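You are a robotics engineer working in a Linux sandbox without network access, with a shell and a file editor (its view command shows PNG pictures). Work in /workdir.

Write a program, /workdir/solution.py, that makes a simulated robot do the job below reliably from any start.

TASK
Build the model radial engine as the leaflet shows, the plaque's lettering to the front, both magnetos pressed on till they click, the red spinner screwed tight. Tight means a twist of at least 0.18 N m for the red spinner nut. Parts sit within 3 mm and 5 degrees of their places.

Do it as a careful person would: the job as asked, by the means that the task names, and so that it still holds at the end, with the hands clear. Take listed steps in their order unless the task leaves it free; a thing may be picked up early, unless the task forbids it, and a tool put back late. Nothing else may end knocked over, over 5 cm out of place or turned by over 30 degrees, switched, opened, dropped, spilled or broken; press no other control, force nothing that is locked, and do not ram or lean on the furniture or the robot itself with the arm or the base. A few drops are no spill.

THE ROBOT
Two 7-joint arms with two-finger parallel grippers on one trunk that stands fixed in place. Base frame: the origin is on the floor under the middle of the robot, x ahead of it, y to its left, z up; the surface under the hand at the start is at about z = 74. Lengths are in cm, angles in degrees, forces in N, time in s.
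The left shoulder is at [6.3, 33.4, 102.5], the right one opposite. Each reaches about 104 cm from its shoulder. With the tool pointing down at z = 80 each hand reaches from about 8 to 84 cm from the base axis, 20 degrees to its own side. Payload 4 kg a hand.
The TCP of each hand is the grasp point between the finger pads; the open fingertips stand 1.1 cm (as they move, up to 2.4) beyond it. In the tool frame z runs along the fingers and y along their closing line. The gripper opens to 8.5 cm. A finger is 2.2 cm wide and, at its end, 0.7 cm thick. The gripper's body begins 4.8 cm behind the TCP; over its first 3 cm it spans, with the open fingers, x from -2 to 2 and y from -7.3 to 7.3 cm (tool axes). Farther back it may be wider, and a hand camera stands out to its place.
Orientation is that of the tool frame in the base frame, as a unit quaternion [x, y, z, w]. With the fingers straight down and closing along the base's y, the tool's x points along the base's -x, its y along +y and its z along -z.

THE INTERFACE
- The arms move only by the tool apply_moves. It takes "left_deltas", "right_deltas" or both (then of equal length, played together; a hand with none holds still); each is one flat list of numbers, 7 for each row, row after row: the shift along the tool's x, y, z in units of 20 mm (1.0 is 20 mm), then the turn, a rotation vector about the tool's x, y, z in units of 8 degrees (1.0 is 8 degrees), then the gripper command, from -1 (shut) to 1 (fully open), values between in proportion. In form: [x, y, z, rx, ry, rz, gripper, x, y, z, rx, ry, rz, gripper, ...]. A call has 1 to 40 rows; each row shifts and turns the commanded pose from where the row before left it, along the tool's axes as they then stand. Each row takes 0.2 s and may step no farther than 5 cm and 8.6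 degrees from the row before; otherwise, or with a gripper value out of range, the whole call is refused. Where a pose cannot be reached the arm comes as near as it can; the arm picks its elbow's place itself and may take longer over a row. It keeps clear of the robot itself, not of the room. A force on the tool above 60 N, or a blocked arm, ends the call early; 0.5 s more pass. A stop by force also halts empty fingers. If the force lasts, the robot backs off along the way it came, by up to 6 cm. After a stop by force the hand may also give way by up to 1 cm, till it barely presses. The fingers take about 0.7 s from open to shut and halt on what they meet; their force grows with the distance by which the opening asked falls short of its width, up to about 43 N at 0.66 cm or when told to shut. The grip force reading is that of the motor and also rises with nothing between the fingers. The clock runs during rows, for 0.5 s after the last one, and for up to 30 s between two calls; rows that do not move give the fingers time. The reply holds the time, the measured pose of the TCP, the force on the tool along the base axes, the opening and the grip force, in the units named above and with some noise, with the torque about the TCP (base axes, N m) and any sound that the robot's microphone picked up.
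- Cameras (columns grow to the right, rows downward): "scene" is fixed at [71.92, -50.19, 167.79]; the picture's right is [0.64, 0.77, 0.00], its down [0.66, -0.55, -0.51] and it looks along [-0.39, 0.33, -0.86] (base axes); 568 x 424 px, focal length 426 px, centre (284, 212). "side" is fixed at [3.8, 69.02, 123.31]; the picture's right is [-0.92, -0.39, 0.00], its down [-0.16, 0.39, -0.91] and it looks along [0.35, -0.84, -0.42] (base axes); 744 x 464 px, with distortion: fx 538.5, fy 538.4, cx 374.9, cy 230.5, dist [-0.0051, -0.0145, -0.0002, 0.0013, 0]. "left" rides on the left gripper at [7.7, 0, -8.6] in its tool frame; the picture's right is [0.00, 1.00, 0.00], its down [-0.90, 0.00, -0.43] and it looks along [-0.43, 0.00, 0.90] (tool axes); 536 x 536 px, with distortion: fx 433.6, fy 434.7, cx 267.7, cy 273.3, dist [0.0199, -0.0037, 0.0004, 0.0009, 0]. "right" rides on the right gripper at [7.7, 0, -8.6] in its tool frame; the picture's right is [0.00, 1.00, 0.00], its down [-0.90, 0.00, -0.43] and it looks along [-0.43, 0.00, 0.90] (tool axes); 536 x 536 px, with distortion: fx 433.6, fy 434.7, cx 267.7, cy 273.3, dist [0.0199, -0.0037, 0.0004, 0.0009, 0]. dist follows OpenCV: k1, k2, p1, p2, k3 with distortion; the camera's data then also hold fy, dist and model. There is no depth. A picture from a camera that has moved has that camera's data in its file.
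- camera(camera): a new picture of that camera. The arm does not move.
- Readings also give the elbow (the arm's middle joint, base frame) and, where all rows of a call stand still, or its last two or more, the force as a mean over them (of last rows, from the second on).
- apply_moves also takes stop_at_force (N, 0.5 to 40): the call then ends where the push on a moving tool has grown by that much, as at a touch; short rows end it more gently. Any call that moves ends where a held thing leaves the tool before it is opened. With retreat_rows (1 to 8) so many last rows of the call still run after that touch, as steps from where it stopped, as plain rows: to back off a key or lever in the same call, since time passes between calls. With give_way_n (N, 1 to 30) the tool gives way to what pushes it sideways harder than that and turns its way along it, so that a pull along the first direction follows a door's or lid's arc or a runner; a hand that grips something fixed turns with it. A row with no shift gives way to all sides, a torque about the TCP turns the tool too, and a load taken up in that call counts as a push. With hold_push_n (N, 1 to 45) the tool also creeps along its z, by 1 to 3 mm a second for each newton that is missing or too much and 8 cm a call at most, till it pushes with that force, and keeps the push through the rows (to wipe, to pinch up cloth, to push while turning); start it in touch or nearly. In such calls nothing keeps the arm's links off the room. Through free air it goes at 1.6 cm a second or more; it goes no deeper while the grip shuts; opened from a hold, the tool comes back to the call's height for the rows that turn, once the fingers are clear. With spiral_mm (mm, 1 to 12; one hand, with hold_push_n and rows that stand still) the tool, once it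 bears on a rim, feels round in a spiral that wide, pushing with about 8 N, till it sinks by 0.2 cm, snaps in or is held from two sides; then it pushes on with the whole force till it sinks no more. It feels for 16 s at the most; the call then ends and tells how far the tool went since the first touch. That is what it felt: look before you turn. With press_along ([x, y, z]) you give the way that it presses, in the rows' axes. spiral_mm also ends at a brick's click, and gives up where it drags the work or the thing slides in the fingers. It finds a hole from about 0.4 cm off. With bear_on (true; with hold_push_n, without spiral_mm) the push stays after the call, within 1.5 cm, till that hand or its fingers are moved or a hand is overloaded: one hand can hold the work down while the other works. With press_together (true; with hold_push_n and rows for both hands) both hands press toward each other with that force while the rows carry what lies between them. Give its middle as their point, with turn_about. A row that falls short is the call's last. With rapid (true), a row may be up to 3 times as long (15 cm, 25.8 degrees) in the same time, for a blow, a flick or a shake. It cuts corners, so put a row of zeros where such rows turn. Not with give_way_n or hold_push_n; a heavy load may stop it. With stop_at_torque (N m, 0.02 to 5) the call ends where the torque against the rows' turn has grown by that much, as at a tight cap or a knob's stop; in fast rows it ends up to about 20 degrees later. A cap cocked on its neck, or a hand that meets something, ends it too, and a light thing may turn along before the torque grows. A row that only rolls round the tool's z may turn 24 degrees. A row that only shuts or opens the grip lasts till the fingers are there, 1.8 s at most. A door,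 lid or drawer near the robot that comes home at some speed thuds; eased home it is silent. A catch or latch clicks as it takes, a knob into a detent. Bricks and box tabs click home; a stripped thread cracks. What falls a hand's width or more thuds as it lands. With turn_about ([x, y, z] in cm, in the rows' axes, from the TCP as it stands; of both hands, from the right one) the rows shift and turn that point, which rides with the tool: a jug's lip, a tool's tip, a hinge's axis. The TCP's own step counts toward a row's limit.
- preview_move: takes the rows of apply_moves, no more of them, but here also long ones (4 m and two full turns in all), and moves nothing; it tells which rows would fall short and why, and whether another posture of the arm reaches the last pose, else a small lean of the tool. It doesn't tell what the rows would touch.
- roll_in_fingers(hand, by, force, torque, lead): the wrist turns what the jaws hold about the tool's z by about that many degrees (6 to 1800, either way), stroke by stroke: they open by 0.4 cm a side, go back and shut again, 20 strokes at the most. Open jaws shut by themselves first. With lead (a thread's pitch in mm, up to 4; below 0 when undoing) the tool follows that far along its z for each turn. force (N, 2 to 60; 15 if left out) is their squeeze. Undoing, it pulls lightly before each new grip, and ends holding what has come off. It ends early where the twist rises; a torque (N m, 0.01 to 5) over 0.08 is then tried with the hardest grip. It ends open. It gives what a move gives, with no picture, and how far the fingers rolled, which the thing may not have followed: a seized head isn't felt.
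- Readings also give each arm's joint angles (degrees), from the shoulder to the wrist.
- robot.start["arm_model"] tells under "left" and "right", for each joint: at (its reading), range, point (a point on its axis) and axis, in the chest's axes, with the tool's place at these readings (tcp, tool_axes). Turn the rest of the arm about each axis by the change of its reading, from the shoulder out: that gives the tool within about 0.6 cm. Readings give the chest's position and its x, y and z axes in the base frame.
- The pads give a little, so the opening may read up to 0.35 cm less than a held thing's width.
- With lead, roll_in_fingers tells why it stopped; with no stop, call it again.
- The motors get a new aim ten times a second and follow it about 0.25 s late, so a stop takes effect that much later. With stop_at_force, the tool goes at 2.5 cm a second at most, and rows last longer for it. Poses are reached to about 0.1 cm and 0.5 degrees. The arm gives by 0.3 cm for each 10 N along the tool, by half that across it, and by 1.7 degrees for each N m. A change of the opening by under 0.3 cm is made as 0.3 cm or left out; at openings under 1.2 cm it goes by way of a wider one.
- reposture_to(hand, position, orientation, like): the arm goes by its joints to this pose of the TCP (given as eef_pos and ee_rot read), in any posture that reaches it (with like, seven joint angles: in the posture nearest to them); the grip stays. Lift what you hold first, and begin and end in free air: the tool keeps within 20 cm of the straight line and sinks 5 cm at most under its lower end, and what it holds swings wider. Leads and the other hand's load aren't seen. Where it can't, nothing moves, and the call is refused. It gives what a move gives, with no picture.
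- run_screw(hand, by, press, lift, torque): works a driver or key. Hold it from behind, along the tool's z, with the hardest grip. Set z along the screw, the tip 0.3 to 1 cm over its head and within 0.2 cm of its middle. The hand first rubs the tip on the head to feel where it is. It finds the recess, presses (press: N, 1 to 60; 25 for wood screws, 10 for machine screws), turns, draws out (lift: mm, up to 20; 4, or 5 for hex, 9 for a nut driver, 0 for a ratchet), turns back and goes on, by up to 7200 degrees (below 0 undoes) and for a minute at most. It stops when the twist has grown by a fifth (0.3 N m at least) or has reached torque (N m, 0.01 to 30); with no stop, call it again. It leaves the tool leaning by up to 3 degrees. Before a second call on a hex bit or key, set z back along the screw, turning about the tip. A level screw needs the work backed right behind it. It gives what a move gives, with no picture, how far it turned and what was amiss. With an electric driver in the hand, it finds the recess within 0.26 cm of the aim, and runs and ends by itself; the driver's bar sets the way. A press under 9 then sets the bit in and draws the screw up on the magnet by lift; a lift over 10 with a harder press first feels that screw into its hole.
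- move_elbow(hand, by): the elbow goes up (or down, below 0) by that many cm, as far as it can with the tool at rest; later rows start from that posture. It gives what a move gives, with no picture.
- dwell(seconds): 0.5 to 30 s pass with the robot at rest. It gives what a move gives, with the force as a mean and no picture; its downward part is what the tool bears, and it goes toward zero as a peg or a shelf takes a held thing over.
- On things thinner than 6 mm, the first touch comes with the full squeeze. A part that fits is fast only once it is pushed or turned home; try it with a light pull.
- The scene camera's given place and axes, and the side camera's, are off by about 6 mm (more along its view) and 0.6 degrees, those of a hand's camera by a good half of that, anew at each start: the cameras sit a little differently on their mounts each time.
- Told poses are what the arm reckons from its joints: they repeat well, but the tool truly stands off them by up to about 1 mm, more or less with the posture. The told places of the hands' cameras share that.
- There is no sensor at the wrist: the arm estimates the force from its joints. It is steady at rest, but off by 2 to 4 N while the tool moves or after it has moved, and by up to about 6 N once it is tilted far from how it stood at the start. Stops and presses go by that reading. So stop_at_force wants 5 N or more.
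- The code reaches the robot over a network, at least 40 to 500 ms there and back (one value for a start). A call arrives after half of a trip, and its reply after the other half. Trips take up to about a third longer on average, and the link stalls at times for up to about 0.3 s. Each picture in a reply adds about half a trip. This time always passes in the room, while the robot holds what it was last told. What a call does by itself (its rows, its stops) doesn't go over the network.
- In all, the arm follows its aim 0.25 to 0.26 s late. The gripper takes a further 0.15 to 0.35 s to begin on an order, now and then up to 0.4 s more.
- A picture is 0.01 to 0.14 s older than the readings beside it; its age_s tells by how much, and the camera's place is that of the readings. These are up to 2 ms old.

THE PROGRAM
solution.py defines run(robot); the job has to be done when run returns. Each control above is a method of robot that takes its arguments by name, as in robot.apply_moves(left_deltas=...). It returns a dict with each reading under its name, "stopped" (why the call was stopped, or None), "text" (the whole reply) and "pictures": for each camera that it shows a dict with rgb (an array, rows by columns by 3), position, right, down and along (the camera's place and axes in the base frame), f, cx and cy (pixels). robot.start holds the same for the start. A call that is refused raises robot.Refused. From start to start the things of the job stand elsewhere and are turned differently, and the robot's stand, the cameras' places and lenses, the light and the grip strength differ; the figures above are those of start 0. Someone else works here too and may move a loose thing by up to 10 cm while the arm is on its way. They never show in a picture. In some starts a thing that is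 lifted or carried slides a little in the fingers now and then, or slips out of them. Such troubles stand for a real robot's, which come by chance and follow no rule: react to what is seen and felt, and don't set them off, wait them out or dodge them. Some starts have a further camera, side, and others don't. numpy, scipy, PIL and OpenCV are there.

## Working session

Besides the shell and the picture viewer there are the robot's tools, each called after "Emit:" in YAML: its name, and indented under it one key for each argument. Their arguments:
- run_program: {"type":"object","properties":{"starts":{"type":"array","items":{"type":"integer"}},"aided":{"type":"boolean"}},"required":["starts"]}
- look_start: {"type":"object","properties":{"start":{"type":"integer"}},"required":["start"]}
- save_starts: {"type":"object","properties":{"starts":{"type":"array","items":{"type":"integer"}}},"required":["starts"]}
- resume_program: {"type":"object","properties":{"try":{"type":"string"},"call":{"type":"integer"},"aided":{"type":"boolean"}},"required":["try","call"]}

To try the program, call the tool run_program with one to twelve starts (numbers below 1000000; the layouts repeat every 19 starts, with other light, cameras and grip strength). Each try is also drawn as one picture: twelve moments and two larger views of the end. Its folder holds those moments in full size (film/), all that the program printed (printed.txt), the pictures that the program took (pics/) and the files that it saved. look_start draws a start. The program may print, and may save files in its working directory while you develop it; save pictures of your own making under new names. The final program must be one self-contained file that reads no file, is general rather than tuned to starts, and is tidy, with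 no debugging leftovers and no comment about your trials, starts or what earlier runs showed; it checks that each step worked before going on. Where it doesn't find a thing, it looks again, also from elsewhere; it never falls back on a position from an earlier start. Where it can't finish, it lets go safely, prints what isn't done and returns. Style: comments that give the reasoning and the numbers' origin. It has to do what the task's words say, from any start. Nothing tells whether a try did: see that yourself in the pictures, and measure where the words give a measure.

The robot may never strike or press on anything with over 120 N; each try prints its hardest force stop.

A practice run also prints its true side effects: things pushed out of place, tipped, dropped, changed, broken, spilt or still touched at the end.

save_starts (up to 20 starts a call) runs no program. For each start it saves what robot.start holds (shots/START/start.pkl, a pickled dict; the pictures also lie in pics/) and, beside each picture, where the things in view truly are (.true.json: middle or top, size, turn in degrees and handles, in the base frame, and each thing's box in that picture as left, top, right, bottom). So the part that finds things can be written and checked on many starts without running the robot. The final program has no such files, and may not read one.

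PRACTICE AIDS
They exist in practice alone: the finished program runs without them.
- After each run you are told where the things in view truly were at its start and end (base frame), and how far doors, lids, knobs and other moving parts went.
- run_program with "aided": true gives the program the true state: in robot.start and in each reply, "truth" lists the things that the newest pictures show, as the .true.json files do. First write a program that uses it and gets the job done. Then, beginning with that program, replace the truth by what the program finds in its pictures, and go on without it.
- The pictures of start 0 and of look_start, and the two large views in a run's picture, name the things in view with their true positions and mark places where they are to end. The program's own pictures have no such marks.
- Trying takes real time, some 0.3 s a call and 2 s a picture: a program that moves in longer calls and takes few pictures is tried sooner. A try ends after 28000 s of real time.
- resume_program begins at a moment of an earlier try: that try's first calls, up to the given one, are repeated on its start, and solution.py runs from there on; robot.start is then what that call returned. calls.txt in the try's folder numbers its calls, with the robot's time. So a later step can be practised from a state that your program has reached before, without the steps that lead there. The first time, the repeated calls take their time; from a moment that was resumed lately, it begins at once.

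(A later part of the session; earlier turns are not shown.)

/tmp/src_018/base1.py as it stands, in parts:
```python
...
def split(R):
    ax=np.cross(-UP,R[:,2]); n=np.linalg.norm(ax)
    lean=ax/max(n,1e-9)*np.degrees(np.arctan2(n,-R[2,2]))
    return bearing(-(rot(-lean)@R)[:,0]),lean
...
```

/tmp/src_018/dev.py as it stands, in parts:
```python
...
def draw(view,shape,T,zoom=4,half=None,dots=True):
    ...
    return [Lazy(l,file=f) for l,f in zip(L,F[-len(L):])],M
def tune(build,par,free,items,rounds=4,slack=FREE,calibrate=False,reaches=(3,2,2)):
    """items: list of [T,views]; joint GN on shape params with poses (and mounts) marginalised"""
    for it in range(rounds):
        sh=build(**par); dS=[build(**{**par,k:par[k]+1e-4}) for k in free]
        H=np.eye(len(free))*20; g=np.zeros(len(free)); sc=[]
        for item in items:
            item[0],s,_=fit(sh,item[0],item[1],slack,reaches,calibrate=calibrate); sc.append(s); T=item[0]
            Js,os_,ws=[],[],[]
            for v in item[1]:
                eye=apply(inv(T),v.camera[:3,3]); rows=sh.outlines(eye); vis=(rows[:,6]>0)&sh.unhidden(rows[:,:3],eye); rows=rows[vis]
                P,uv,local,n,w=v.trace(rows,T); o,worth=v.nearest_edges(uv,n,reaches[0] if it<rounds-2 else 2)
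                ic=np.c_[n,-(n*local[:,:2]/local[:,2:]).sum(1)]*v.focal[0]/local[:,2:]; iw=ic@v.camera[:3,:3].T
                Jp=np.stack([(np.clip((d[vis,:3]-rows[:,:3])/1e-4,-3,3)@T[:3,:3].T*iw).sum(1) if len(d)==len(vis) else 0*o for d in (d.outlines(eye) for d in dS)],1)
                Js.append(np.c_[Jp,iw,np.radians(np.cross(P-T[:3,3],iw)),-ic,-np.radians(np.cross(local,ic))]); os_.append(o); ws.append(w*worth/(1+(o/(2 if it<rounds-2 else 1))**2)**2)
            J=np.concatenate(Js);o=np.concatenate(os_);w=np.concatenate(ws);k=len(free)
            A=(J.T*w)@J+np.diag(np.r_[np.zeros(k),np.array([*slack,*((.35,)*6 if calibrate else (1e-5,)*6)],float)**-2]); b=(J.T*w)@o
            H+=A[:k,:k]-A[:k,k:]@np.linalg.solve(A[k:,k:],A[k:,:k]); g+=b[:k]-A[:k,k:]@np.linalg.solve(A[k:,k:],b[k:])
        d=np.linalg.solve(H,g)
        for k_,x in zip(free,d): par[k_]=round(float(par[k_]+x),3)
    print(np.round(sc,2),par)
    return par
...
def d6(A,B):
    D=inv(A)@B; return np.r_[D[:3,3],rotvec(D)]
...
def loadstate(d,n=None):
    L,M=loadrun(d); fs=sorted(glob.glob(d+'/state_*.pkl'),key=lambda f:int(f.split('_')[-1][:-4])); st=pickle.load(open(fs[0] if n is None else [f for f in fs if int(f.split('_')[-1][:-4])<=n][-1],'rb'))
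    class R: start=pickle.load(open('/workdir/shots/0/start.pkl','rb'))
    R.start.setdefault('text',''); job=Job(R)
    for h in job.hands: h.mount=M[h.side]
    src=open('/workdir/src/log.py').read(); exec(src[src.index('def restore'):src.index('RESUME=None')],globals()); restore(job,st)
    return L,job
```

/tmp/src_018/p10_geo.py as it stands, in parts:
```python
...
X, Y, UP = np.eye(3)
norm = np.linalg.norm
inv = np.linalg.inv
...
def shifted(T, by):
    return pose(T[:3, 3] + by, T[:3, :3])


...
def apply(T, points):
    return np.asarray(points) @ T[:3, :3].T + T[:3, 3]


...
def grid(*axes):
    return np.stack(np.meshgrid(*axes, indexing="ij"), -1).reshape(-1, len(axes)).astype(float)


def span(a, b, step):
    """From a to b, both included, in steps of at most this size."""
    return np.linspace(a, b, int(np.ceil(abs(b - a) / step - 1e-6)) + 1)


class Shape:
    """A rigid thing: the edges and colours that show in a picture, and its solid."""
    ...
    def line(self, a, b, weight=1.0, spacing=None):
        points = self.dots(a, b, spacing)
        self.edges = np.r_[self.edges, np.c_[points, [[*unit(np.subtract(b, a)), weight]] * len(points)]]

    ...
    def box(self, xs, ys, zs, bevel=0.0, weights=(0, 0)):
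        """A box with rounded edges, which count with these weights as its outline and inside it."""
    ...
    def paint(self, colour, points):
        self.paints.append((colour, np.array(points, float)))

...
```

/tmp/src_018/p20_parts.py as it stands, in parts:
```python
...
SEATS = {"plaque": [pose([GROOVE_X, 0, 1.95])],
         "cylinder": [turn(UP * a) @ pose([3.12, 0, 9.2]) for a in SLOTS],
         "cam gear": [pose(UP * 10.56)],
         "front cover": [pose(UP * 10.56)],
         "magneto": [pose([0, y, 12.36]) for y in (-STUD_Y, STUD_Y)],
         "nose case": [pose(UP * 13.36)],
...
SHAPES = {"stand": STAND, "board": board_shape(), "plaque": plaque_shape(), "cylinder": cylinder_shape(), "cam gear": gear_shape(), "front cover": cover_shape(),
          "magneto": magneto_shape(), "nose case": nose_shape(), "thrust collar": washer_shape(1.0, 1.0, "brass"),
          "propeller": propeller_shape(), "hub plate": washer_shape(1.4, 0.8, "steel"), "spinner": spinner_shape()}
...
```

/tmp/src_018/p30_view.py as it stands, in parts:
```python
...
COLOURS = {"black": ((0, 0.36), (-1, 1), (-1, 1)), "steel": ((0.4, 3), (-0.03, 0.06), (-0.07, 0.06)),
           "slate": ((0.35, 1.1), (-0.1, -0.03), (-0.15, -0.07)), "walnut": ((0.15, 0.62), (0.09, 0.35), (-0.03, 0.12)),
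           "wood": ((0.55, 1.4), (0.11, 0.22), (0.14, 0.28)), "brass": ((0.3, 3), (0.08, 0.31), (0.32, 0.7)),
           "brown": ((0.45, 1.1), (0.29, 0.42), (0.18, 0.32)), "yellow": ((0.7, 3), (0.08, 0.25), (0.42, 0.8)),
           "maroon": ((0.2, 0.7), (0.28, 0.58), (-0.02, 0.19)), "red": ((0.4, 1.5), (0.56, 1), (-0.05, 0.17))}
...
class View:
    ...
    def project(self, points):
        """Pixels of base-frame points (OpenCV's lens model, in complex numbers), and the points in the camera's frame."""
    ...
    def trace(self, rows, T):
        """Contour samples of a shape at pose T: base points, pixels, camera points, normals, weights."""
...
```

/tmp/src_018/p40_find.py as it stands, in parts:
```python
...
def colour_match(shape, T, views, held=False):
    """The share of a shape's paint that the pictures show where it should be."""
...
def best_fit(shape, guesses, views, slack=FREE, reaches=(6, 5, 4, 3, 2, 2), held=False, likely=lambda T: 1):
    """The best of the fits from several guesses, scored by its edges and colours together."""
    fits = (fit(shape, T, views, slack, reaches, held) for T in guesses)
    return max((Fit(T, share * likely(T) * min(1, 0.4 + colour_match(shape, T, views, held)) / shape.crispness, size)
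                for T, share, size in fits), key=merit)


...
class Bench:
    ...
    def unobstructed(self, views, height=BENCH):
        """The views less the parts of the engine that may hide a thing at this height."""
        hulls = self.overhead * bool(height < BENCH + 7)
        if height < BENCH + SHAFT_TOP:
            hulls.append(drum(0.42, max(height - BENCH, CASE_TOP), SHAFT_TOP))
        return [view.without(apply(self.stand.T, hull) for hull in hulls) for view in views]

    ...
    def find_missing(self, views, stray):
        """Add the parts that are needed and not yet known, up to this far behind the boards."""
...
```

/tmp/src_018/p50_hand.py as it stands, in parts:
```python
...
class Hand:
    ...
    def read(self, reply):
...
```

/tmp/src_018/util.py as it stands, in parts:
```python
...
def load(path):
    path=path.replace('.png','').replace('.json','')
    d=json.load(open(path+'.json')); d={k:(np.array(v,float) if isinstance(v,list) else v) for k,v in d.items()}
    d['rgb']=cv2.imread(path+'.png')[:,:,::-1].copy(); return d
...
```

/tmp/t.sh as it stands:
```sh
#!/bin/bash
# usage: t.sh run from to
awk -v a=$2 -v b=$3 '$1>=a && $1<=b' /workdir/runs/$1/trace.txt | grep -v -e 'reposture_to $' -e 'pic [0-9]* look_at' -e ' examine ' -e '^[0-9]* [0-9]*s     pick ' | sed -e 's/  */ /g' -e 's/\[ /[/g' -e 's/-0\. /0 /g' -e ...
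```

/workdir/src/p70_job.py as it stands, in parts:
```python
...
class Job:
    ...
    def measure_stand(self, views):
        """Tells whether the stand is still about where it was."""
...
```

```bash
cd /workdir; cat > /tmp/s.sh <<'E'
#!/bin/bash
# short story of a run
/tmp/t.sh $1 ${2:-0} ${3:-9999} 170 | grep -e ' plan ' -e 'feel lower True' -e 'came_to_rest True' -e PRINT -e ' check_seated [0-9]' -e ' found' -e identify -e 'NO PLAN' -e SHORT -e REFUSED -e heard -e 'pick True' | awk '{ if ($2=="plan") { if (prev=="identify") print } else if ($2!="identify" || substr($3,1,4)<0.33) print; prev=$2 }' | sed -e 's/ F \[.*//' -e 's/feel //' -e 's/True left//' -e 's/check_seated/chk/' | cut -c1-${4:-120}
E
chmod +x /tmp/s.sh; /tmp/s.sh 018_start44 290 620; echo; /tmp/s.sh 018_start43 103 590
```

```text
297 came_to_rest  [0. -0.01 0.9 ]
300 chk 0.16/69 [0.02 0 0 0 0.02 0.18]
308 chk 0.44/1027 [-0.03 0.03 0.04 0.16 1.32 -0.27]
314 plan cylinder [32.16 24.22 76.39] tilt 0 left c1.7 w2.3 lean 0>0 held [2.2 0 1.61] seat [-3.12 0 ]
328 lower  [0.05 0.04 0.62]
335 came_to_rest  [0.01 0.03 0.86]
338 chk 0.26/57 [-0.01 -0.04 0 0 -0.01 0.25]
345 chk 0.45/863 [-0.05 -0.02 0.05 0.03 1.36 -0.04]
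351 plan cylinder [42.87 33.58 76.02] tilt 12 left c3.2 w2.3 lean -12>0 held [2.2 0 1.61] seat [-1.95 -2.44]
369 came_to_rest  [-0.03 -0.06 0.81]
372 chk 0.28/57 [-0.02 0 0 0.05 -0.01 0.22]
377 plan cylinder [28.96 8.48 76.2 ] tilt 14 left c1.6 w6.0 lean 14>17 held [-0.09 -3. 1.38] RELAY cylinder [39. 14.5 76
399 plan cylinder [38.98 14.49 76.41] tilt 1 left c2.0 w2.3 lean 1>0 held [2.2 0 1.61] seat [0.69 -3.04]
418 came_to_rest  [0. 0.05 0.87]
421 chk 0.09/44 [0.08 -0.02 0 0.02 -0.01 0.98]
428 chk 0.46/851 [-0.04 0.03 0.01 -0.37 0.82 -0.06]
433 identify 0.08/628 [0.57 2.14 -2.3 ] tilt 89 h -1.04
433 PRINT cylinder: it is no longer where it was
445 found cylinder 0.21 0.10
457 found cylinder 0.20 0.20
467 found cylinder 0.20 0.18
478 found cylinder 0.18 0.14
496 found cylinder 0.20 0.17
496 PRINT cylinder: it is not to be seen
509 found cylinder 0.21 0.14
519 found cylinder 0.21 0.17
530 found cylinder 0.14 0.18
547 found cylinder 0.32 0.23
553 identify 0.15/598 [1.21 -0.86 -0.63] tilt 86 h 0.04
553 PRINT cylinder: it is no longer where it was
565 found cylinder 0.08 0.00
577 found cylinder 0.19 0.14
587 found cylinder 0.21 0.16
598 found cylinder 0.19 0.18
617 found cylinder 0.28 0.17
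617 PRINT cylinder: it is not to be seen
617 PRINT Stopped: the cylinder could not be fitted. Not fitted: 1 cylinder, 1 cam gear, 1 front cover, 2 magneto, 1 nos

103 chk 0.41/331 [-0.04 -0.04 -0.12 -0.28 0.91 0.1 ]
109 plan cylinder [38.98 26.24 76.26] tilt 0 left c1.3 w2.3 lean 0>0 held [2.2 0 1.61] seat [2.81 -1.35]
124 lower  [0.04 -0.04 0.07]
127 came_to_rest  [0.02 -0.03 0.84]
130 chk 0.34/57 [-0.01 0.01 0 -0.04 -0.01 -0.03]
135 plan cylinder [50.91 46.71 76.29] tilt 0 left c1.8 w2.3 lean 0>0 held [2.2 0 1.61] seat [2.81 1.35]
144 < heard: thud | stopped in row 6 (left hand): the held thing left the tool; the commanded pose is now the measured o
144 PRINT cylinder: it slipped out of the fingers
155 found cylinder 0.41
161 plan cylinder [48.47 37.59 76.25] tilt 0 left c1.2 w2.3 lean 0>0 held [2.2 0 1.61] seat [2.81 1.35]
176 lower  [0.06 -0.01 0.36]
183 came_to_rest  [-0.06 -0.02 0.64]
184 came_to_rest  [-0.06 -0.01 1.82]
187 chk 0.31/170 [0.18 -0.02 0 -0.04 0.01 0.78]
192 plan cylinder [50.07 26.44 76.28] tilt 0 left c1.2 w2.3 lean 0>0 held [2.2 0 1.61] seat [0.69 -3.04]
210 came_to_rest  [0.03 0 0.78]
213 chk 0.14/78 [0.08 0 0 0 0.01 -0.42]
220 chk 0.37/978 [-0.03 -0.01 0.06 -0.1 0.86 0.04]
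226 plan cylinder [48.74 48.26 75.82] tilt 92 left c8.4 w6.0 lean -20>64 held [0.41 -3. 1.72] RELAY cylinder [42.5 28. 7
248 plan cylinder [42.71 28.18 76.29] tilt 0 left c1.3 w2.3 lean 0>0 held [2.2 0 1.61] seat [0.69 3.04]
266 came_to_rest  [0 -0.01 0.77]
269 chk 0.40/87 [0 -0.03 0 0.06 0.22 0.15]
274 plan cylinder [43.94 48.38 75.85] tilt 85 left c5.5 w6.0 lean -39>47 held [-0.22 3. 1.72] RELAY cylinder [42.5 28. 7
279 pick  [0.09 -0.03 3.33]
279 PRINT cylinder: a finger landed on something
287 plan cylinder [43.93 48.39 75.8 ] tilt 89 left c6.2 w6.0 lean 43>-47 held [0.22 -3. 1.85] RELAY cylinder [42.5 28. 7
308 plan cylinder [42.63 28.02 76.31] tilt 0 left c1.5 w2.3 lean 0>0 held [2.2 0 1.61] seat [-1.95 -2.44]
315 PRINT cylinder: it slipped out of the fingers
327 found cylinder 0.50
333 plan cylinder [41.47 28.32 76.27] tilt 0 left c1.5 w2.3 lean 0>0 held [2.2 0 1.61] seat [-1.95 -2.44]
353 came_to_rest  [0. -0.06 0.79]
356 chk 0.33/57 [0.02 -0.01 0 0 0.01 -0.02]
361 plan cylinder [32.88 43.72 75.69] tilt 100 left c6.6 w6.0 lean 52>-47 held [0.22 3. 1.97] RELAY cylinder [42.5 28. 7
381 plan cylinder [42.6 27.97 76.27] tilt 0 left c1.3 w2.3 lean 0>0 held [2.2 0 1.61] seat [-1.95 2.44]
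399 came_to_rest  [0 0 0.78]
402 chk 0.29/50 [-0.03 -0.01 0 -0.03 -0.01 0.18]
408 plan cylinder [30.7 30.13 75.35] tilt 179 left c3.9 w6.0 lean -41>48 held [-0.2 -3. 1.17] RELAY cylinder [41. 28. 76
416 PRINT cylinder: it slipped out of the fingers
417 < heard: thud, thud, thud, thud
428 found cylinder 0.14 0.17
440 found cylinder 0.17 0.12
450 found cylinder 0.15 0.12
461 found cylinder 0.21 0.22
479 found cylinder 0.26 0.23
479 PRINT cylinder: it is not to be seen
494 found cylinder 0.22 0.19
504 found cylinder 0.15 0.14
515 found cylinder 0.30 0.23
522 identify 0.07/628 [-1.61 -1.03 0.24] tilt 57 h -0.42
522 PRINT cylinder: it is no longer where it was
535 found cylinder 0.18 0.12
538 SHORT travel [0.15 -0.22 -0.2 -0.21 -0.14 0 ] [-20.9, 3.9, -1.7, 98.9, 0.1, 77.0, 139.2]
547 found cylinder 0.17 0.16
557 found cylinder 0.14 0.10
568 found cylinder 0.29 0.25
586 found cylinder 0.26 0.21
586 PRINT cylinder: it is not to be seen
586 PRINT Stopped: the cylinder could not be fitted. Not fitted: 1 cylinder, 1 cam gear, 1 front cover, 2 magneto, 1 nos
```

```bash
cd /workdir; /tmp/t.sh 018_start43 161 187 130 | grep -v -e '< stopped in row'; /tmp/t.sh 018_start43 402 418 200; /tmp/t.sh 018_start43 136 145 200;
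```

```text
161 identify 0.51/692 [0.02 0 -0.04] tilt 0 h -0.02
161 plan cylinder [48.47 37.59 76.25] tilt 0 left c1.2 w2.3 lean 0>0 held [2.2 0 1.61] seat [2.81 1.35]
166 pic 50 pick
167 feel pick False left [-0.05 -0.04 -0.07] F [1. 0.3 -2.4] gap 3.13
171 pic 51 overview
171 follow_slide 0.45/237 [0.19 -0.01 -0.57 -0.2 4.11 -0.39]
171 slid [-0.05 0.01 -0.06] [-0.18 3.6 -0.34]
171 fitted 0.64/546 [-0.01 -0.04 -0.02 0 0. -0.04]
174 pic 52 insert
174 follow_slide 0.52/63 [0.2 0 -0.22 -0.2 -0.38 -0.06]
174 slid [0.01 0 -0.01] [0 0 -0.]
174 fitted 0.58/941 [0.01 0.01 0.01 0 0 0.02]
175 feel lower False left [-0.01 0.03 -0.03] F [1.4 -0.9 -1.9] gap 2.28
176 feel lower True left [0.06 -0.01 0.36] F [4.6 -0.6 -0.8] gap 2.28
177 pic 53 gone_in
177 follow_slide 0.25/38 [0.06 -0.02 0.38 0.28 -9.69 -0.31]
177 slid [0. -0.01 -0.03] [0.28 -9.47 -0.31]
179 pic 54 insert
179 follow_slide 0.43/50 [0.03 -0.02 0.07 0.15 2.24 0.21]
179 slid [-0.01 -0.02 0.2 ] [0.09 1.3 0.12]
179 fitted 0.61/943 [-0.01 -0.01 0.01 0 0. -0.01]
180 feel lower False left [0.01 -0.03 0.09] F [0.7 -0.5 -2. ] gap 2.28
181 feel lower False left [-0.08 -0.03 -0.1 ] F [-0.1 -0.3 -1.2] gap 2.28
182 pic 55 gone_in
182 follow_slide 0.43/40 [0.01 0 0 -0.18 0.33 0.06]
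182 slid [0 0 0.03] [0. 0 -0.]
183 feel came_to_rest True left [-0.06 -0.02 0.64] F [1.5 -0.3 -1.1] gap 2.28
184 feel came_to_rest True left [-0.06 -0.01 1.82] F [2.3 -1.1 -0.1] gap 2.28
187 pic 56 check_seated
187 check_seated 0.31/170 [0.18 -0.02 0 -0.04 0.01 0.78]
187 STEP cylinder real 716 wait 571
187 plan cylinder [50.06 26.4 76.28] tilt 1 left c1.2 w2.3 lean 1>0 held [2.2 0 1.61] seat [0.69 -3.04]
402 pic 109 check_seated
402 check_seated 0.29/50 [-0.03 -0.01 0 -0.03 -0.01 0.18]
402 STEP cylinder real 1478 wait 1287
402 plan cylinder [30.64 30.14 75.38] tilt 179 left c3.9 w6.0 lean -42>48 held [-0.2 -3. 1.17] RELAY cylinder [41. 28. 76.17] tilt 89
408 identify 0.50/447 [0.06 -0.01 -0.03] tilt 179 h -0.02
408 plan cylinder [30.7 30.13 75.35] tilt 179 left c3.9 w6.0 lean -41>48 held [-0.2 -3. 1.17] RELAY cylinder [41. 28. 76.17] tilt 89
413 pic 112 pick
414 feel pick False left [0.05 0.03 -0.02] F [2.4 -3.5 0 ] gap 6.8
416 < stopped in row 6 (left hand): the held thing left the tool; the commanded pose is now the measured one
416 PRINT cylinder: it slipped out of the fingers
417 < heard: thud, thud, thud, thud
140 pic 43 pick
141 feel pick False left [0.02 0 -0.01] F [1.2 0 -0.5] gap 3.13
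144 < heard: thud | stopped in row 6 (left hand): the held thing left the tool; the commanded pose is now the measured one
144 PRINT cylinder: it slipped out of the fingers
```

```bash
cd /workdir; sed -n '412,420p' runs/018_start43/calls.txt | cut -c1-220; sed -n '140,146p' runs/018_start43/calls.txt | cut -c1-220;  sed -n '312,317p' runs/018_start43/calls.txt | cut -c1-220; cat > /tmp/a.py <<'E'
exec(open('/workdir/src/dev.py').read())
L,job=loadstate('/workdir/runs/018_start43',170)
print(job.bench.front,[b.T[:2,3] for b in job.bench.boards])
ims=[]
for i in (51,52,53,54,55,56):
    v=L[i]['view']; ims.append(cv2.resize(v.rgb[100:500,100:436],None,fx=1.2,fy=1.2,interpolation=cv2.INTER_CUBIC))
for i in (112,113):
    v=L[i]['view']; ims.append(cv2.resize(v.rgb,ims[0].shape[1::-1]))
cv2.imwrite('/workdir/v/a.png',np.vstack([np.hstack(ims[:4]),np.hstack(ims[4:])])[...,::-1])
E
OMP_NUM_THREADS=1 python3 /tmp/a.py
```

```text
412 1151.0 s apply_moves
413 1151.3 s camera
414 1153.9 s apply_moves
415 1155.9 s apply_moves
416 1157.8 s apply_moves
417 1159.9 s apply_moves
418 1168.6 s apply_moves
419 1170.1 s apply_moves
420 1174.8 s apply_moves
140 375.8 s camera
141 378.5 s apply_moves
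142 380.4 s apply_moves
143 382.3 s apply_moves
144 384.1 s apply_moves
145 385.8 s apply_moves
146 386.9 s apply_moves
312 859.7 s camera
313 862.4 s apply_moves
314 864.3 s apply_moves
315 866.2 s apply_moves
316 867.9 s apply_moves
317 876.6 s apply_moves
30.0 [array([49.402, 34.122]), array([ 50.314, -19.39 ])]
```

View /workdir/v/a.png

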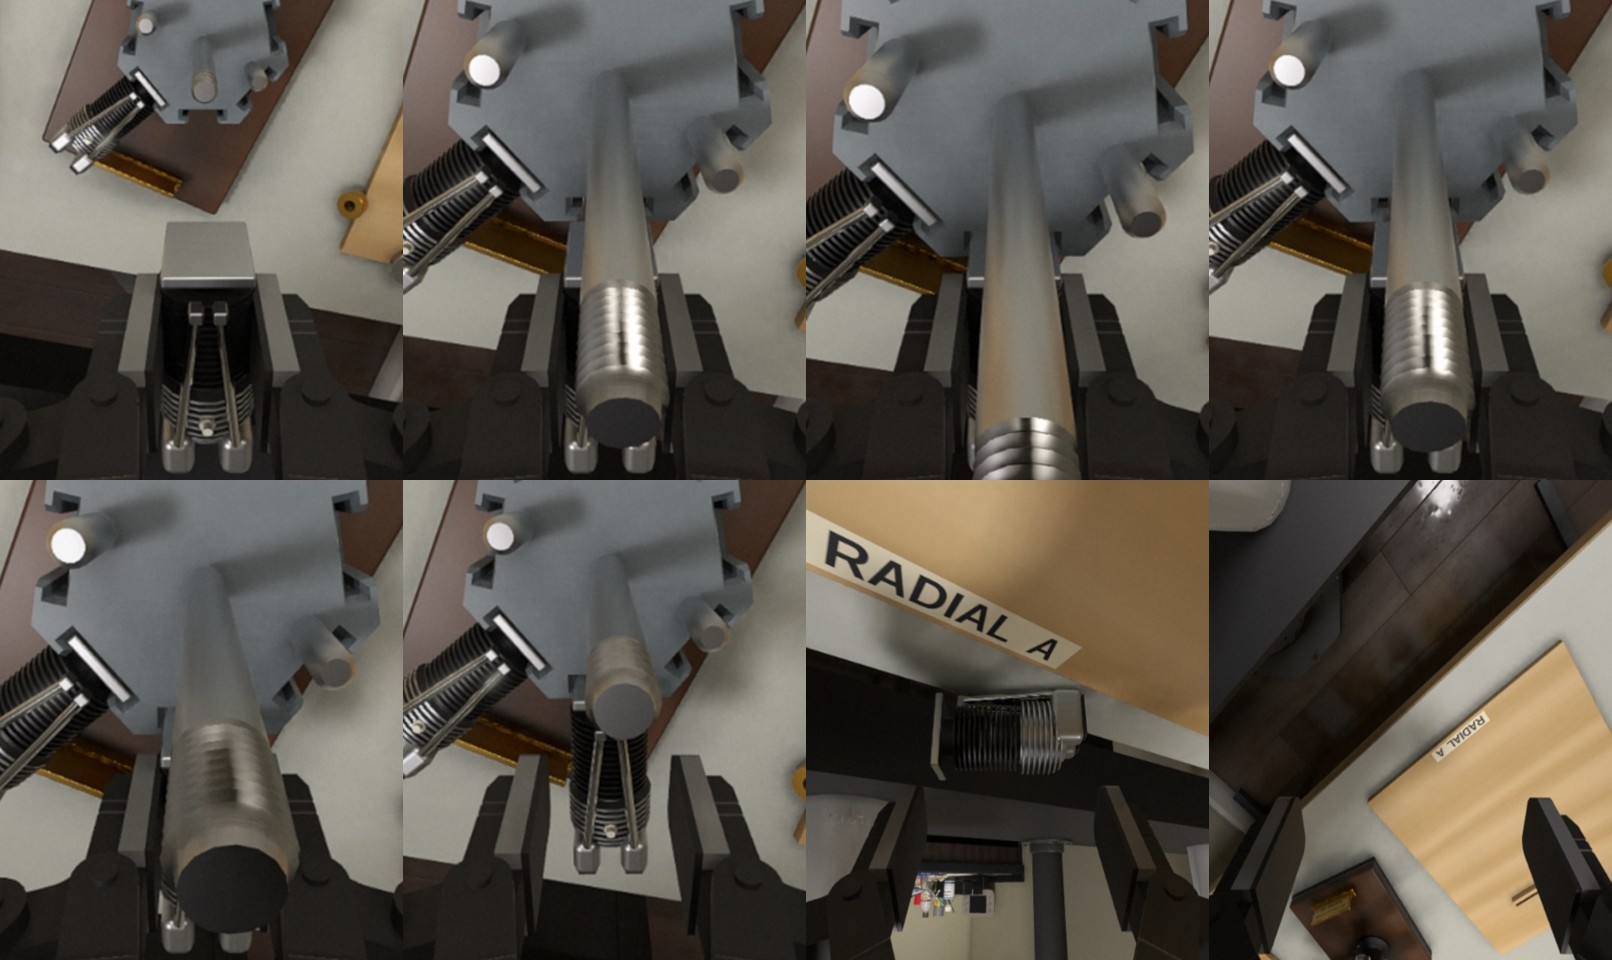

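```bash
cd /workdir; cat > /tmp/a.py <<'E'
exec(open('/workdir/src/dev.py').read())
L,job=loadstate('/workdir/runs/018_start44',152); b=job.bench
ls=[l for l in L if 134<l['n']<=152]
views=[l['view'] for l in ls]
print([(t.name,t.middle) for t in b.loose if t.name=='cylinder'])
b.loose=[t for t in b.loose if norm(t.middle-[52.9,-1.8,77.4])>5]
b.find_missing(views[3:],6)
f=b.debug['cylinder'][0]; print([(x.score,x.size,apply(x.T,SHAPES['cylinder'].middle)) for x in b.debug['cylinder']], d6(b.stand.T,f.T))
U=b.unobstructed(views)
ims=[]
for v,u in zip(views,U):
    ims.append(draw(u,SHAPES['cylinder'],f.T,zoom=400,half=100,dots=len(ims)>2))
ims.append(ims[0]*0)
cv2.imwrite('/workdir/v/a.png',np.vstack([np.hstack(ims[:4]),np.hstack(ims[4:])])[...,::-1])
E
OMP_NUM_THREADS=1 python3 /tmp/a.py
```

```text
[('cylinder', array([42.879, 33.503, 76.095])), ('cylinder', array([32.137, 24.155, 76.386])), ('cylinder', array([28.904,  8.481, 76.273])), ('cylinder', array([45.496, 26.839, 76.409])), ('cylinder', array([44.946, 19.044, 76.413])), ('cylinder', array([45.493,  6.206, 76.373])), ('cylinder', array([30.523,  6.436, 77.616]))]Traceback (most recent call last):
  File "/tmp/a.py", line 8, in <module>
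    f=b.debug['cylinder'][0]; print([(x.score,x.size,apply(x.T,SHAPES['cylinder'].middle)) for x in b.debug['cylinder']], d6(b.stand.T,f.T))
      ~~~~~~~~~~~~~~~~~~~^^^
IndexError: list index out of range
```

View /workdir/v/a.png

```text
The path /workdir/v/a.png does not exist. Please provide a valid path.
```

```bash
cd /workdir; cat > /tmp/a.py <<'E'
exec(open('/workdir/src/dev.py').read())
L,job=loadstate('/workdir/runs/018_start44',152); b=job.bench
ls=[l for l in L if 134<l['n']<=152]
views=[l['view'] for l in ls]
b.loose=[t for t in b.loose if norm(t.middle-[30.5,6.4,77.6])>1]
b.find_missing(views[3:],6)
print([(x.score,x.size,apply(x.T,SHAPES['cylinder'].middle)) for x in b.debug['cylinder']]); print(b.stand.T[:3,3],apply(inv(b.stand.T),[52.9,-1.8,77.4]))
U=b.unobstructed(views)
ims=[]
for v,u in zip(views,U):
    im=v.rgb.copy(); im[u.free==0]//=2
    c=v.project(np.array([52.9,-1.8,77.4]))[0]; M=np.array([[1.6,0,200-1.6*c[0]],[0,1.6,200-1.6*c[1]]])
    ims.append(cv2.warpAffine(im,M,(400,400),flags=cv2.INTER_CUBIC))
ims.append(ims[0]*0)
cv2.imwrite('/workdir/v/a.png',np.vstack([np.hstack(ims[:4]),np.hstack(ims[4:])])[...,::-1])
E
OMP_NUM_THREADS=1 python3 /tmp/a.py
```

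```text
[(np.float64(0.16707243623085646), np.float64(314.94328959525836), array([26.765,  8.516, 74.586])), (np.float64(0.27876020517430367), np.float64(197.8946240439628), array([30.498,  6.441, 77.584])), (np.float64(0.0), np.float64(227.17875202409493), array([26.981,  6.296, 76.285])), (np.float64(0.1633589700471166), np.float64(169.60059270276403), array([25.582, -9.163, 76.126]))]
[44.34  -4.711 74.158] [8.222 3.762 3.242]
```

View /workdir/v/a.png

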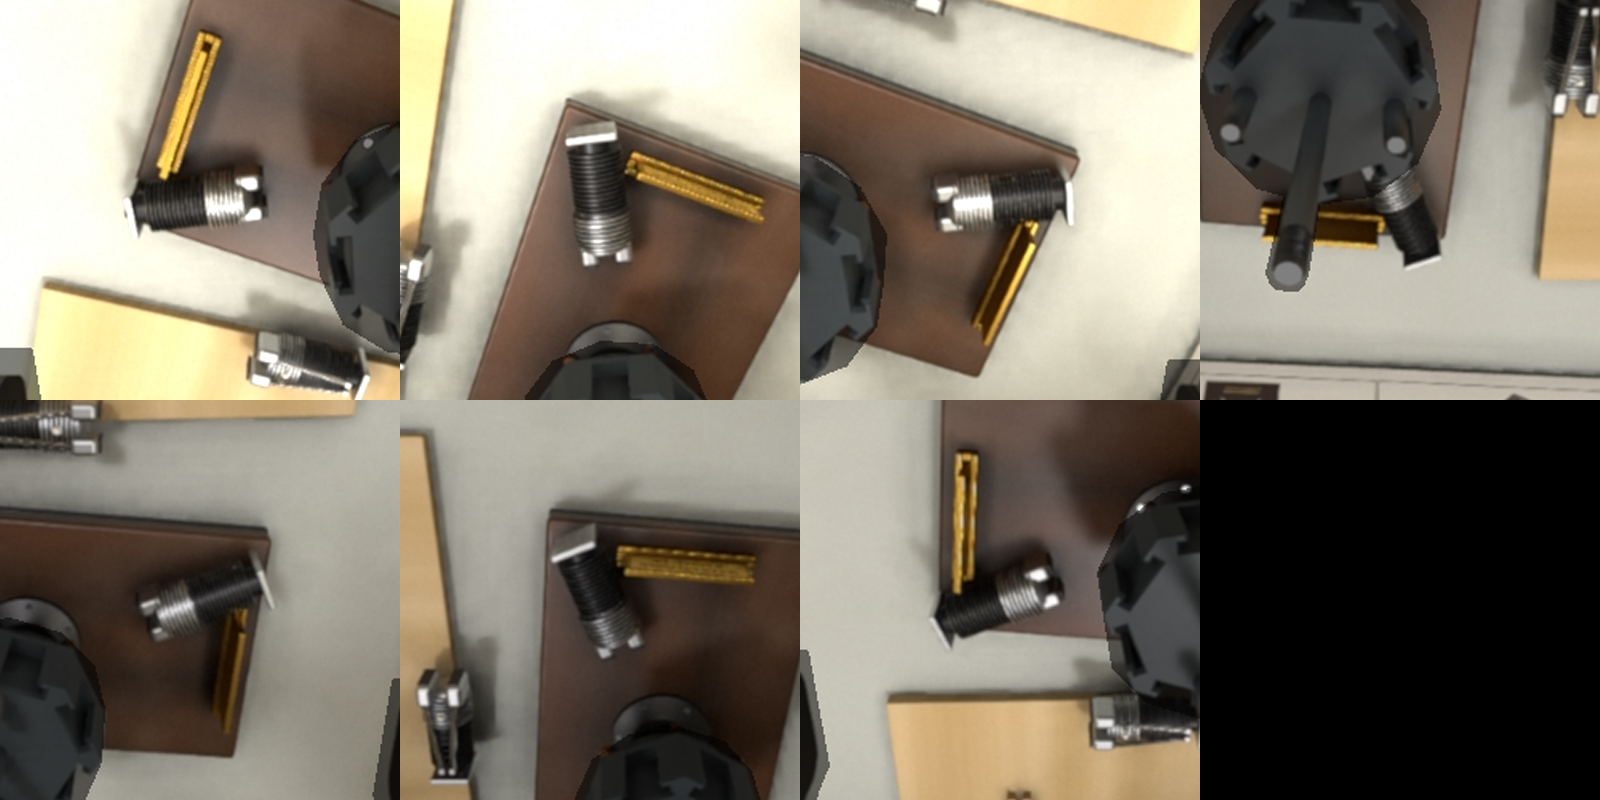

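```bash
cd /workdir; for r in runs/017_*; do echo $r; grep -B3 'slipped out' $r/trace.txt | sed -e 's/  */ /g' | cut -c1-110 | grep -v -e '^--' -e PRINT; done; python3 - <<'E'
import json,glob,numpy as np
for s in range(19):
    t=json.load(open(glob.glob('/workdir/shots/%d/pics/*scene.true.json'%s)[0]))
    t=t if isinstance(t,list) else t.get('things',t)
    if s==0: print([x['name'] for x in t], t[0])
    P=sorted((round(x['centre'][0],1),x['name'][-8:]) for x in t if 'centre' in x)
    print(s,P[:3])
E
```

```text
runs/017_start19
78 229s pick 0.62/534 [ 0. 0. -0. -0. 0.01 -0.38]
79 232s feel pick False left [-0.06 0.03 -0.05] F [-2. -0.2 1.4] gap 1.28
81 236s < apply_moves stopped in row 6 (right hand): the held thing left the tool; the commanded pose is now t
402 1188s pick 0.49/1266 [ 0.02 0.03 0. -0.02 0.08 0.05]
403 1192s feel pick False left [ 0. -0.02 -0.06] F [ 0.2 -1.7 0.3] gap 3.4
406 1198s < apply_moves stopped in row 5 (right hand): the held thing left the tool; the commanded pose is now
436 1299s pick 0.35/982 [-0.02 -0.01 -0. -0.02 -0.08 0.35]
437 1302s feel pick False left [-0.03 0.03 0. ] F [ 1.4 -0.1 -0.3] gap 6.84
440 1308s < apply_moves stopped in row 5 (left hand): the held thing left the tool; the commanded pose is now 
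runs/017_start39
runs/017_start40
runs/017_start41
151 390s pick 0.52/1312 [-0.01 -0.01 -0. 0. -0.01 0.07]
152 393s feel pick False left [ 0.07 -0.01 -0.04] F [0.7 0. 0.5] gap 3.36
154 396s < apply_moves stopped in row 6 (left hand): the held thing left the tool; the commanded pose is now t
536 1380s measure_carried 0.45/48 [ 0.33 -0. 0.53 0.29 0. 0.04]
536 1380s big stand ['0.06 [85.64 9.3 ]']
537 1384s < apply_moves heard: thud | stopped in row 15 (right hand): the held thing left the tool; the comman
['engine stand', 'engine cylinder', 'engine cylinder', 'engine cylinder', 'engine cylinder', 'engine cylinder', 'engine cylinder', 'engine cylinder', 'brass plaque', 'cam gear', 'front cover', 'nose case', 'thrust collar', 'wooden propeller', 'hub plate', 'magneto'] {'name': 'engine stand', 'centre': [37.4, -11.4, 83.9], 'size': [13.0, 17.8, 19.9], 'yaw': 109.0, 'tilt': 0, 'foot_top_z': [74.0, 93.9], 'box': [271, 179, 358, 266]}
0 [(25.9, 'cylinder'), (26.8, 'cylinder'), (29.0, 'cylinder')]
1 [(25.6, 'cylinder'), (25.6, 'cylinder'), (26.6, 'cylinder')]
2 [(24.4, 'cylinder'), (25.1, 'cylinder'), (26.1, 'cylinder')]
3 [(39.7, 'ub plate'), (42.1, 'cylinder'), (42.3, 'cylinder')]
4 [(38.3, 'cylinder'), (44.1, 'ub plate'), (44.2, 'cylinder')]
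5 [(30.6, 'cylinder'), (32.9, 'cylinder'), (36.0, 'ub plate')]
6 [(29.0, 'cylinder'), (29.2, 't collar'), (30.3, 'ub plate')]
7 [(34.6, 'cylinder'), (35.7, 't collar'), (40.0, 'cylinder')]
8 [(25.1, 'ub plate'), (26.5, 'cylinder'), (28.7, 't collar')]
9 [(43.1, 'cylinder'), (43.9, 'cylinder'), (49.0, 'cylinder')]
10 [(31.0, 'ub plate'), (33.1, 'cylinder'), (33.2, 'cylinder')]
11 [(36.2, 't collar'), (41.5, 'cylinder'), (42.9, 'cylinder')]
12 [(34.9, 'ub plate'), (35.8, 't collar'), (36.8, 'cylinder')]
13 [(30.3, 'cylinder'), (30.6, 'cylinder'), (31.6, 'cylinder')]
14 [(44.2, 'ub plate'), (44.9, 'cylinder'), (45.7, 't collar')]
15 [(28.8, 'cylinder'), (29.4, 'cylinder'), (30.2, 'ub plate')]
16 [(20.3, 'cylinder'), (28.5, 'cylinder'), (29.1, 'ub plate')]
17 [(34.6, 'ub plate'), (36.5, 'cylinder'), (36.7, 'cylinder')]
18 [(34.6, 'cylinder'), (34.7, 'cylinder'), (36.9, 'ub plate')]
```

```bash
cd /workdir; /tmp/s.sh 018_start46 262 720 130; /tmp/t.sh 018_start46 680 710 250 | grep -e roll -e screw
```

```text
262 chk 0.53/340 [0.02 -0.02 -0.07 -0.64 0.34 0.14]
267 plan cylinder [35.4 30.16 76.12] tilt 3 left c1.6 w2.3 lean -3>0 held [2.2 0 1.61] seat [-1.95 2.44]
283 lower  [0.03 0.01 0.01]
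286 came_to_rest  [0. 0 0.75]
289 chk 0.46/128 [0.01 0.01 0 0.02 0.19 0.19]
294 plan cylinder [50.28 9.74 76.19] tilt 0 left c1.2 w2.3 lean 0>0 held [2.2 0 1.61] seat [0.69 3.04]
313 lower  [0.03 0.05 0.34]
315 came_to_rest  [0.01 0.02 0.53]
316 came_to_rest  [0.02 0.03 1.71]
319 chk 0.27/162 [-0.13 -0.05 0 -0.15 -0.37 0.48]
324 plan cylinder [26.51 21.19 76.17] tilt 0 left c2.1 w2.3 lean 17>17 held [1.9 0 2.66] seat [2.81 1.35]
343 came_to_rest  [-0.05 -0.04 0.7 ]
346 chk 0.51/325 [-0.05 0 0 -0.07 -0.08 0.14]
351 plan cylinder [44.48 22.49 76.23] tilt 0 left c1.4 w2.3 lean 0>0 held [2.2 0 1.61] seat [-3.12 0 ]
369 came_to_rest  [0.01 -0.03 0.75]
372 chk 0.34/117 [-0.03 0 0. -0.23 -0.05 -0.03]
377 plan cylinder [37.25 20.65 76.22] tilt 0 left c1.7 w2.3 lean 0>0 held [2.2 0 1.61] seat [2.81 -1.35]
392 lower  [-0.06 0.01 0.53]
399 came_to_rest  [0.12 -0.08 0.9 ]
402 chk 0.39/85 [0 0.03 0 -0.2 0.03 -0.36]
407 plan cylinder [44.16 31.26 76.24] tilt 0 left c2.5 w2.3 lean 0>0 held [2.2 0 1.91] seat [-1.95 -2.44]
422 lower  [0. -0.04 0.89]
429 came_to_rest  [0.02 -0.05 0.78]
432 chk 0.36/89 [-0.01 0.02 0 0.07 0 -0.05]
433 SHORT travel [0.02 -0.23 -0.22 -0.14 -0.21 0.41] [4.7, 4.1, 25.4, 98.9, -1.6, 77.3, 141.4]
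439 plan cylinder [29.29 6.38 76.22] tilt 0 right c3.0 w2.3 lean -41>-42 held [1.49 0 0.58] RELAY cylinder [50.5 1. 75.36] tilt 0
458 plan cylinder [50.48 1. 75.31] tilt 0 right c1.3 w2.3 lean 0>0 held [2.2 0 1.61] seat [0.69 -3.04]
475 came_to_rest  [-0.01 0.02 0.77]
478 chk 0.30/46 [0.04 0.04 0 -0.03 0 -0.35]
483 plan cam gear [42.64 -30.43 75.59] tilt 0 right c2.0 w3.8 lean 30>30 held [-0.91 0 2.53] seat [0. 0.]
500 came_to_rest  [0 0 0.87]
503 chk 0.31/81 [0.03 -0.02 0 0.05 -0.01 -0.01]
508 plan front cover [43.33 -21.61 76.22] tilt 0 right c1.1 w7.2 lean 29>29 held [-0.58 0 2.06] seat [0. 0.]
524 came_to_rest  [-0.03 0.02 0.42]
525 came_to_rest  [0.02 0.02 0.71]
528 chk 0.31/211 [-0.06 -0.01 0 0.11 0.24 -0.5 ]
534 plan magneto [35.63 -30.5 75.94] tilt 0 right c0.9 w1.8 lean -12>-12 held [0.25 0 3.11] seat [0. 2.57]
549 < heard: snap | stopped in row 8 (right hand): force
552 chk 0.44/94 [-0.03 -0.04 0 -0.02 -0.06 -0.06]
557 plan magneto [35.61 -23.51 75.93] tilt 0 right c0.9 w1.8 lean -11>-12 held [0.25 0 3.11] seat [0. -2.57]
572 < heard: snap
576 chk 0.45/95 [0.02 -0.08 0 0.03 0.02 0.03]
581 plan nose case [43.33 -40.79 75.88] tilt 0 right c0.8 w3.0 lean 0>0 held [0. 0 2.49] seat [0. 0.]
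598 came_to_rest  [0.01 -0.05 0.66]
601 chk 0.54/89 [0.04 0 0. -0.04 0.07 -0.04]
606 plan thrust collar [28.74 -26.39 75.36] tilt 0 right c1.1 w2.0 lean -12>-11 held [0.11 0 2.73] seat [0. 0.]
622 came_to_rest  [-0.01 0.05 0.71]
625 chk 0.50/67 [-0.03 0.03 0 -0.01 -0.06 -0.01]
630 plan propeller [57.8 -38.17 75.05] tilt 19 right c2.8 w2.8 lean -19>-17 held [0.25 0 2.9 ] seat [0. 0.]
646 came_to_rest  [-0.02 0.05 0.69]
649 chk 0.87/104 [0 0.09 0 0.2 -0.08 -0.95]
654 plan hub plate [25.11 -41.35 75.24] tilt 0 right c1.5 w2.8 lean -11>-11 held [0.09 0 2.69] seat [0. 0.]
671 came_to_rest  [-0.01 0.01 0.73]
674 chk 0.37/88 [0.01 -0.02 0 0.29 -0.06 0.06]
680 plan spinner [30.73 -42.5 76.34] tilt 0 right c1.3 w2.8 lean 0>0 held [0. 0 2.64] seat [0. 0.]
695 lower  [0.07 0.03 0.69]
698 lower  [-0.04 -0.07 0.45]
707 PRINT The engine is built.
699 < roll_in_fingers fingers rolled: 840.0 | strokes: 6
700 pic 185 screw
700 screw 0.32/87 [0. -0.01 -0.26 0 0 0 ]
702 < roll_in_fingers fingers rolled: 840.0 | strokes: 6
703 pic 186 screw
703 screw 0.28/87 [0 -0.01 -0.27 0 0 0 ]
705 < roll_in_fingers fingers rolled: 496.0 | strokes: 5 | stopped: the twist at the wrist rose to the torque asked for
706 pic 187 screw
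706 screw 0.37/87 [0.01 -0.02 -0.1 0 0 0 ]
709 END real 3090 wait 2894 {'apply_moves': 1998, 'reposture_to': 104, 'camera': 316, 'roll_in_fingers': 475} 188
```

```bash
cd /workdir; cat > /tmp/a.py <<'E'
exec(open('/workdir/src/dev.py').read())
def top_shape(bottom,low):
    s = Shape(0.2)
    s.box([-0.15, 0.15], [-2.8, 2.8], [0, 2.7])
    for x, y in grid([-0.15, 0.15], [-2.8, 2.8]):
        s.line((x, y, low), (x, y, 2.7), 2)
        s.line((x, 0, 2.7), (x, y, 2.7))
        if bottom: s.line((x, 0, 0), (x, y, 0), 0.2)
        for z in (0, 2.7)[1-bottom:]:
            s.line((0, y, z), (0.6 * x, y, z), 1.5, 0.05)
    s.paint("brass", grid([-0.15, 0.15], span(-2.5, 2.5, 0.5), [1.3, 1.9, 2.5]))
    s.paint("brass", grid([0], span(-2.6, 2.6, 0.3), [2.7]))
    return s
S2=top_shape(0,.8)
for run in sorted(glob.glob('/workdir/runs/018_start4[2-6]')):
    L,job=loadstate(run); b=job.bench
    ls=[l for l in L if l['tag']=='look_at/check_seated'][:3]; views=[l['view'] for l in ls]
    b.stand.T=np.array(ls[0]['stand']); job.measure_stand(views); home=b.stand.T@SEATS['plaque'][0]; U=b.unobstructed(views)
    for lo in (.3,.12):
      COLOURS['brass']=((lo,3),(.08,.31 if lo==.3 else .6),(.32 if lo==.3 else .28,.7)); U=b.unobstructed(views)
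      for S in (SHAPES['plaque'],S2):
        r=[best_fit(S,[shifted(home,UP*z)],U,(.05,.03,.03,.01,1,.3),(3,2,2)) for z in (-.65,-.3,0,.3,.65)]
        neg=b.unobstructed([l['view'] for l in L if l['tag'].startswith('calibrate')][-4:])
        print(run[-2:],lo,np.array([f.score for f in r]),d6(home,r[2].T),'col %.2f'%colour_match(S,r[2].T,U),'neg %.2f'%best_fit(S,[home],neg,(.05,.03,.03,.01,1,.3),(3,2,2)).score)
E
OMP_NUM_THREADS=1 python3 /tmp/a.py
```

```text
42 0.3 [0.124 0.241 0.291 0.207 0.134] [ 0.012  0.001 -0.02   0.551  1.904 -0.014] col 0.52 neg 0.09
42 0.3 [0.123 0.258 0.355 0.202 0.106] [ 0.059 -0.008 -0.037  0.328  1.139 -0.017] col 0.52 neg 0.07
42 0.12 [0.178 0.293 0.317 0.275 0.179] [ 0.012  0.001 -0.02   0.551  1.904 -0.014] col 0.85 neg 0.11
42 0.12 [0.176 0.313 0.386 0.269 0.142] [ 0.059 -0.008 -0.037  0.328  1.139 -0.017] col 0.85 neg 0.10
43 0.3 [0.164 0.369 0.411 0.156 0.244] [-0.033 -0.021 -0.065 -0.087  0.374  0.019] col 0.57 neg 0.14
43 0.3 [0.185 0.381 0.473 0.183 0.157] [ 0.004 -0.021 -0.066  0.087 -0.372  0.081] col 0.57 neg 0.12
43 0.12 [0.209 0.382 0.423 0.181 0.291] [-0.033 -0.021 -0.065 -0.087  0.374  0.019] col 0.80 neg 0.17
43 0.12 [0.236 0.394 0.487 0.213 0.187] [ 0.004 -0.021 -0.066  0.087 -0.372  0.081] col 0.80 neg 0.14
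44 0.3 [0.25  0.344 0.425 0.168 0.235] [-0.027  0.016 -0.068 -0.012  0.115 -0.042] col 0.58 neg 0.06
44 0.3 [0.308 0.341 0.486 0.165 0.133] [-0.025  0.017 -0.071 -0.01   0.092 -0.05 ] col 0.58 neg 0.05
44 0.12 [0.265 0.349 0.432 0.183 0.257] [-0.027  0.016 -0.068 -0.012  0.115 -0.042] col 0.75 neg 0.08
44 0.12 [0.328 0.347 0.494 0.18  0.145] [-0.025  0.017 -0.071 -0.01   0.092 -0.05 ] col 0.75 neg 0.07
45 0.3 [0.129 0.197 0.158 0.203 0.187] [-0.003 -0.016 -0.033 -0.04  -0.358  0.057] col 0.22 neg 0.11
45 0.3 [0.102 0.159 0.156 0.195 0.126] [-0.019 -0.001 -0.027 -0.008 -0.074  0.124] col 0.22 neg 0.08
45 0.12 [0.223 0.335 0.255 0.269 0.273] [-0.003 -0.016 -0.033 -0.04  -0.358  0.057] col 0.95 neg 0.14
45 0.12 [0.176 0.271 0.249 0.256 0.187] [-0.019 -0.001 -0.027 -0.008 -0.074  0.124] col 0.95 neg 0.11
46 0.3 [0.294 0.389 0.462 0.25  0.196] [ 0.021  0.015 -0.037  0.018  0.413  0.052] col 0.91 neg 0.05
46 0.3 [0.308 0.327 0.557 0.186 0.181] [ 0.03   0.01  -0.041  0.009  0.199  0.047] col 0.91 neg 0.04
46 0.12 [0.294 0.389 0.462 0.25  0.196] [ 0.021  0.015 -0.037  0.018  0.413  0.052] col 0.97 neg 0.07
46 0.12 [0.308 0.327 0.557 0.186 0.181] [ 0.03   0.01  -0.041  0.009  0.199  0.047] col 0.97 neg 0.06
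```

```bash
cd /workdir; python3 - <<'E'
import re,glob
for f in sorted(glob.glob('runs/018_*/trace.txt')):
    name=tag=fs=''
    for l in open(f):
        w=l.split()
        if w[2]=='STEP': name=' '.join(w[3:-4])
        if w[2]=='pic': tag=' '.join(w[3:5])
        if w[2]=='follow_slide': fs=w[3]
        if w[2]=='slid' and name!='plaque':
            v=[float(x) for x in re.findall(r'-?\d+\.\d*',l.split('slid')[1])]
            if max(map(abs,v[:3]))>.1 or max(map(abs,v[3:]))>2: print(f[5:16],w[0],name,tag,fs,v)
E
/tmp/t.sh 017_start41 515 538 110 | grep -v ' pic '
```

```text
018_start43 119 cylinder 37 overview 0.46/243 [-0.02, 0.0, -0.02, -0.11, 2.22, -0.15]
018_start43 171 cylinder 51 overview 0.45/237 [-0.05, 0.01, -0.06, -0.18, 3.6, -0.34]
018_start43 177 cylinder 53 gone_in 0.25/38 [0.0, -0.01, -0.03, 0.28, -9.47, -0.31]
018_start43 179 cylinder 54 insert 0.43/50 [-0.01, -0.02, 0.2, 0.09, 1.3, 0.12]
018_start43 300 cylinder 84 set_down 0.37/205 [0.04, 0.0, 0.04, -0.11, -2.65, -0.43]
018_start44 125 cylinder 38 insert 0.45/268 [0.02, -0.0, 0.03, 0.37, 2.13, 0.05]
018_start44 237 cylinder 72 insert 0.50/107 [-0.04, -0.0, -0.04, -0.1, 3.54, -0.21]
018_start44 240 cylinder 73 gone_in 0.26/25 [-0.02, -0.08, 0.13, 0.71, 22.38, -0.46]
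018_start44 247 cylinder 75 set_down 0.28/236 [0.09, 0.07, -0.21, -0.2, -21.02, 0.26]
018_start44 292 cylinder 87 insert 0.55/115 [-0.06, -0.0, -0.06, -0.09, 2.15, -0.19]
018_start46 303 cylinder 85 overview 0.53/236 [-0.06, 0.01, -0.07, -0.42, 3.78, -0.3]
018_start46 309 cylinder 87 gone_in 0.29/27 [-0.19, -0.02, -0.18, 0.17, 7.76, -0.29]
018_start46 311 cylinder 88 insert 0.22/31 [0.2, 0.01, 0.2, -0.24, -15.39, 0.21]
018_start46 397 cylinder 111 gone_in 0.34/41 [-0.2, -0.04, -0.18, 0.0, -0.07, 0.04]
018_start46 546 magneto 148 insert 0.26/48 [-0.02, -0.01, -0.02, -0.08, 2.45, 0.08]
517 identify 0.67/181 [-0.24 -0.14 -0.46] tilt 0 h 0.07
517 plan magneto [42.31 2.49 75.19] tilt 0 right c0.8 w1.8 lean 0>0 held [0.6 0 2.83] seat [0. 2.57]
522 feel pick False left [0.02 -0.06 -0.05] F [-0.1 2. 2.5] gap 2.64
526 carried 0.38/48 [0.01 0 0. 0.01 -0.07 0 ]
526 carried 0.53/48 [0.55 0.01 0.11 0.16 -3.01 0.04]
526 stand 0.15/643 [0.13 0.11 0 0 0 0.27]
528 carried 0.43/48 [0. 0 0 0 -0.05 0 ]
528 carried 0.43/47 [0.42 -0.01 0.36 0.12 -0.29 0.03]
528 big stand ['0.25 [58.39 -4.97]']
530 carried 0.53/48 [0 0 0 0.05 0 0. ]
530 carried 0.53/48 [0.41 0 0.38 0.24 -0.17 0.04]
530 stand 0.13/630 [-0.05 -0.01 0 0 0 -0.4 ]
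532 carried 0.41/48 [0 0 0 0.01 -0.03 0 ]
532 carried 0.44/47 [0.62 0 -0.09 0 -7.31 -0.04]
532 big stand ['0.07 [57.21 -8.62]']
534 carried 0.47/48 [0. 0 0 -0.05 -0.04 0 ]
534 carried 0.48/47 [0.41 0 0.38 -0.3 -0.22 -0.04]
534 big stand ['0.10 [59.65 -3.95]']
536 carried 0.42/48 [0 0 0. 0.06 -0.11 0 ]
536 carried 0.45/48 [0.33 0 0.53 0.29 0 0.04]
536 big stand ['0.06 [85.64 9.3 ]']
537 < heard: thud | stopped in row 15 (right hand): the held thing left the tool; the commanded pose is now th
537 PRINT magneto: it slipped out of the fingers
538 < heard: thud
```

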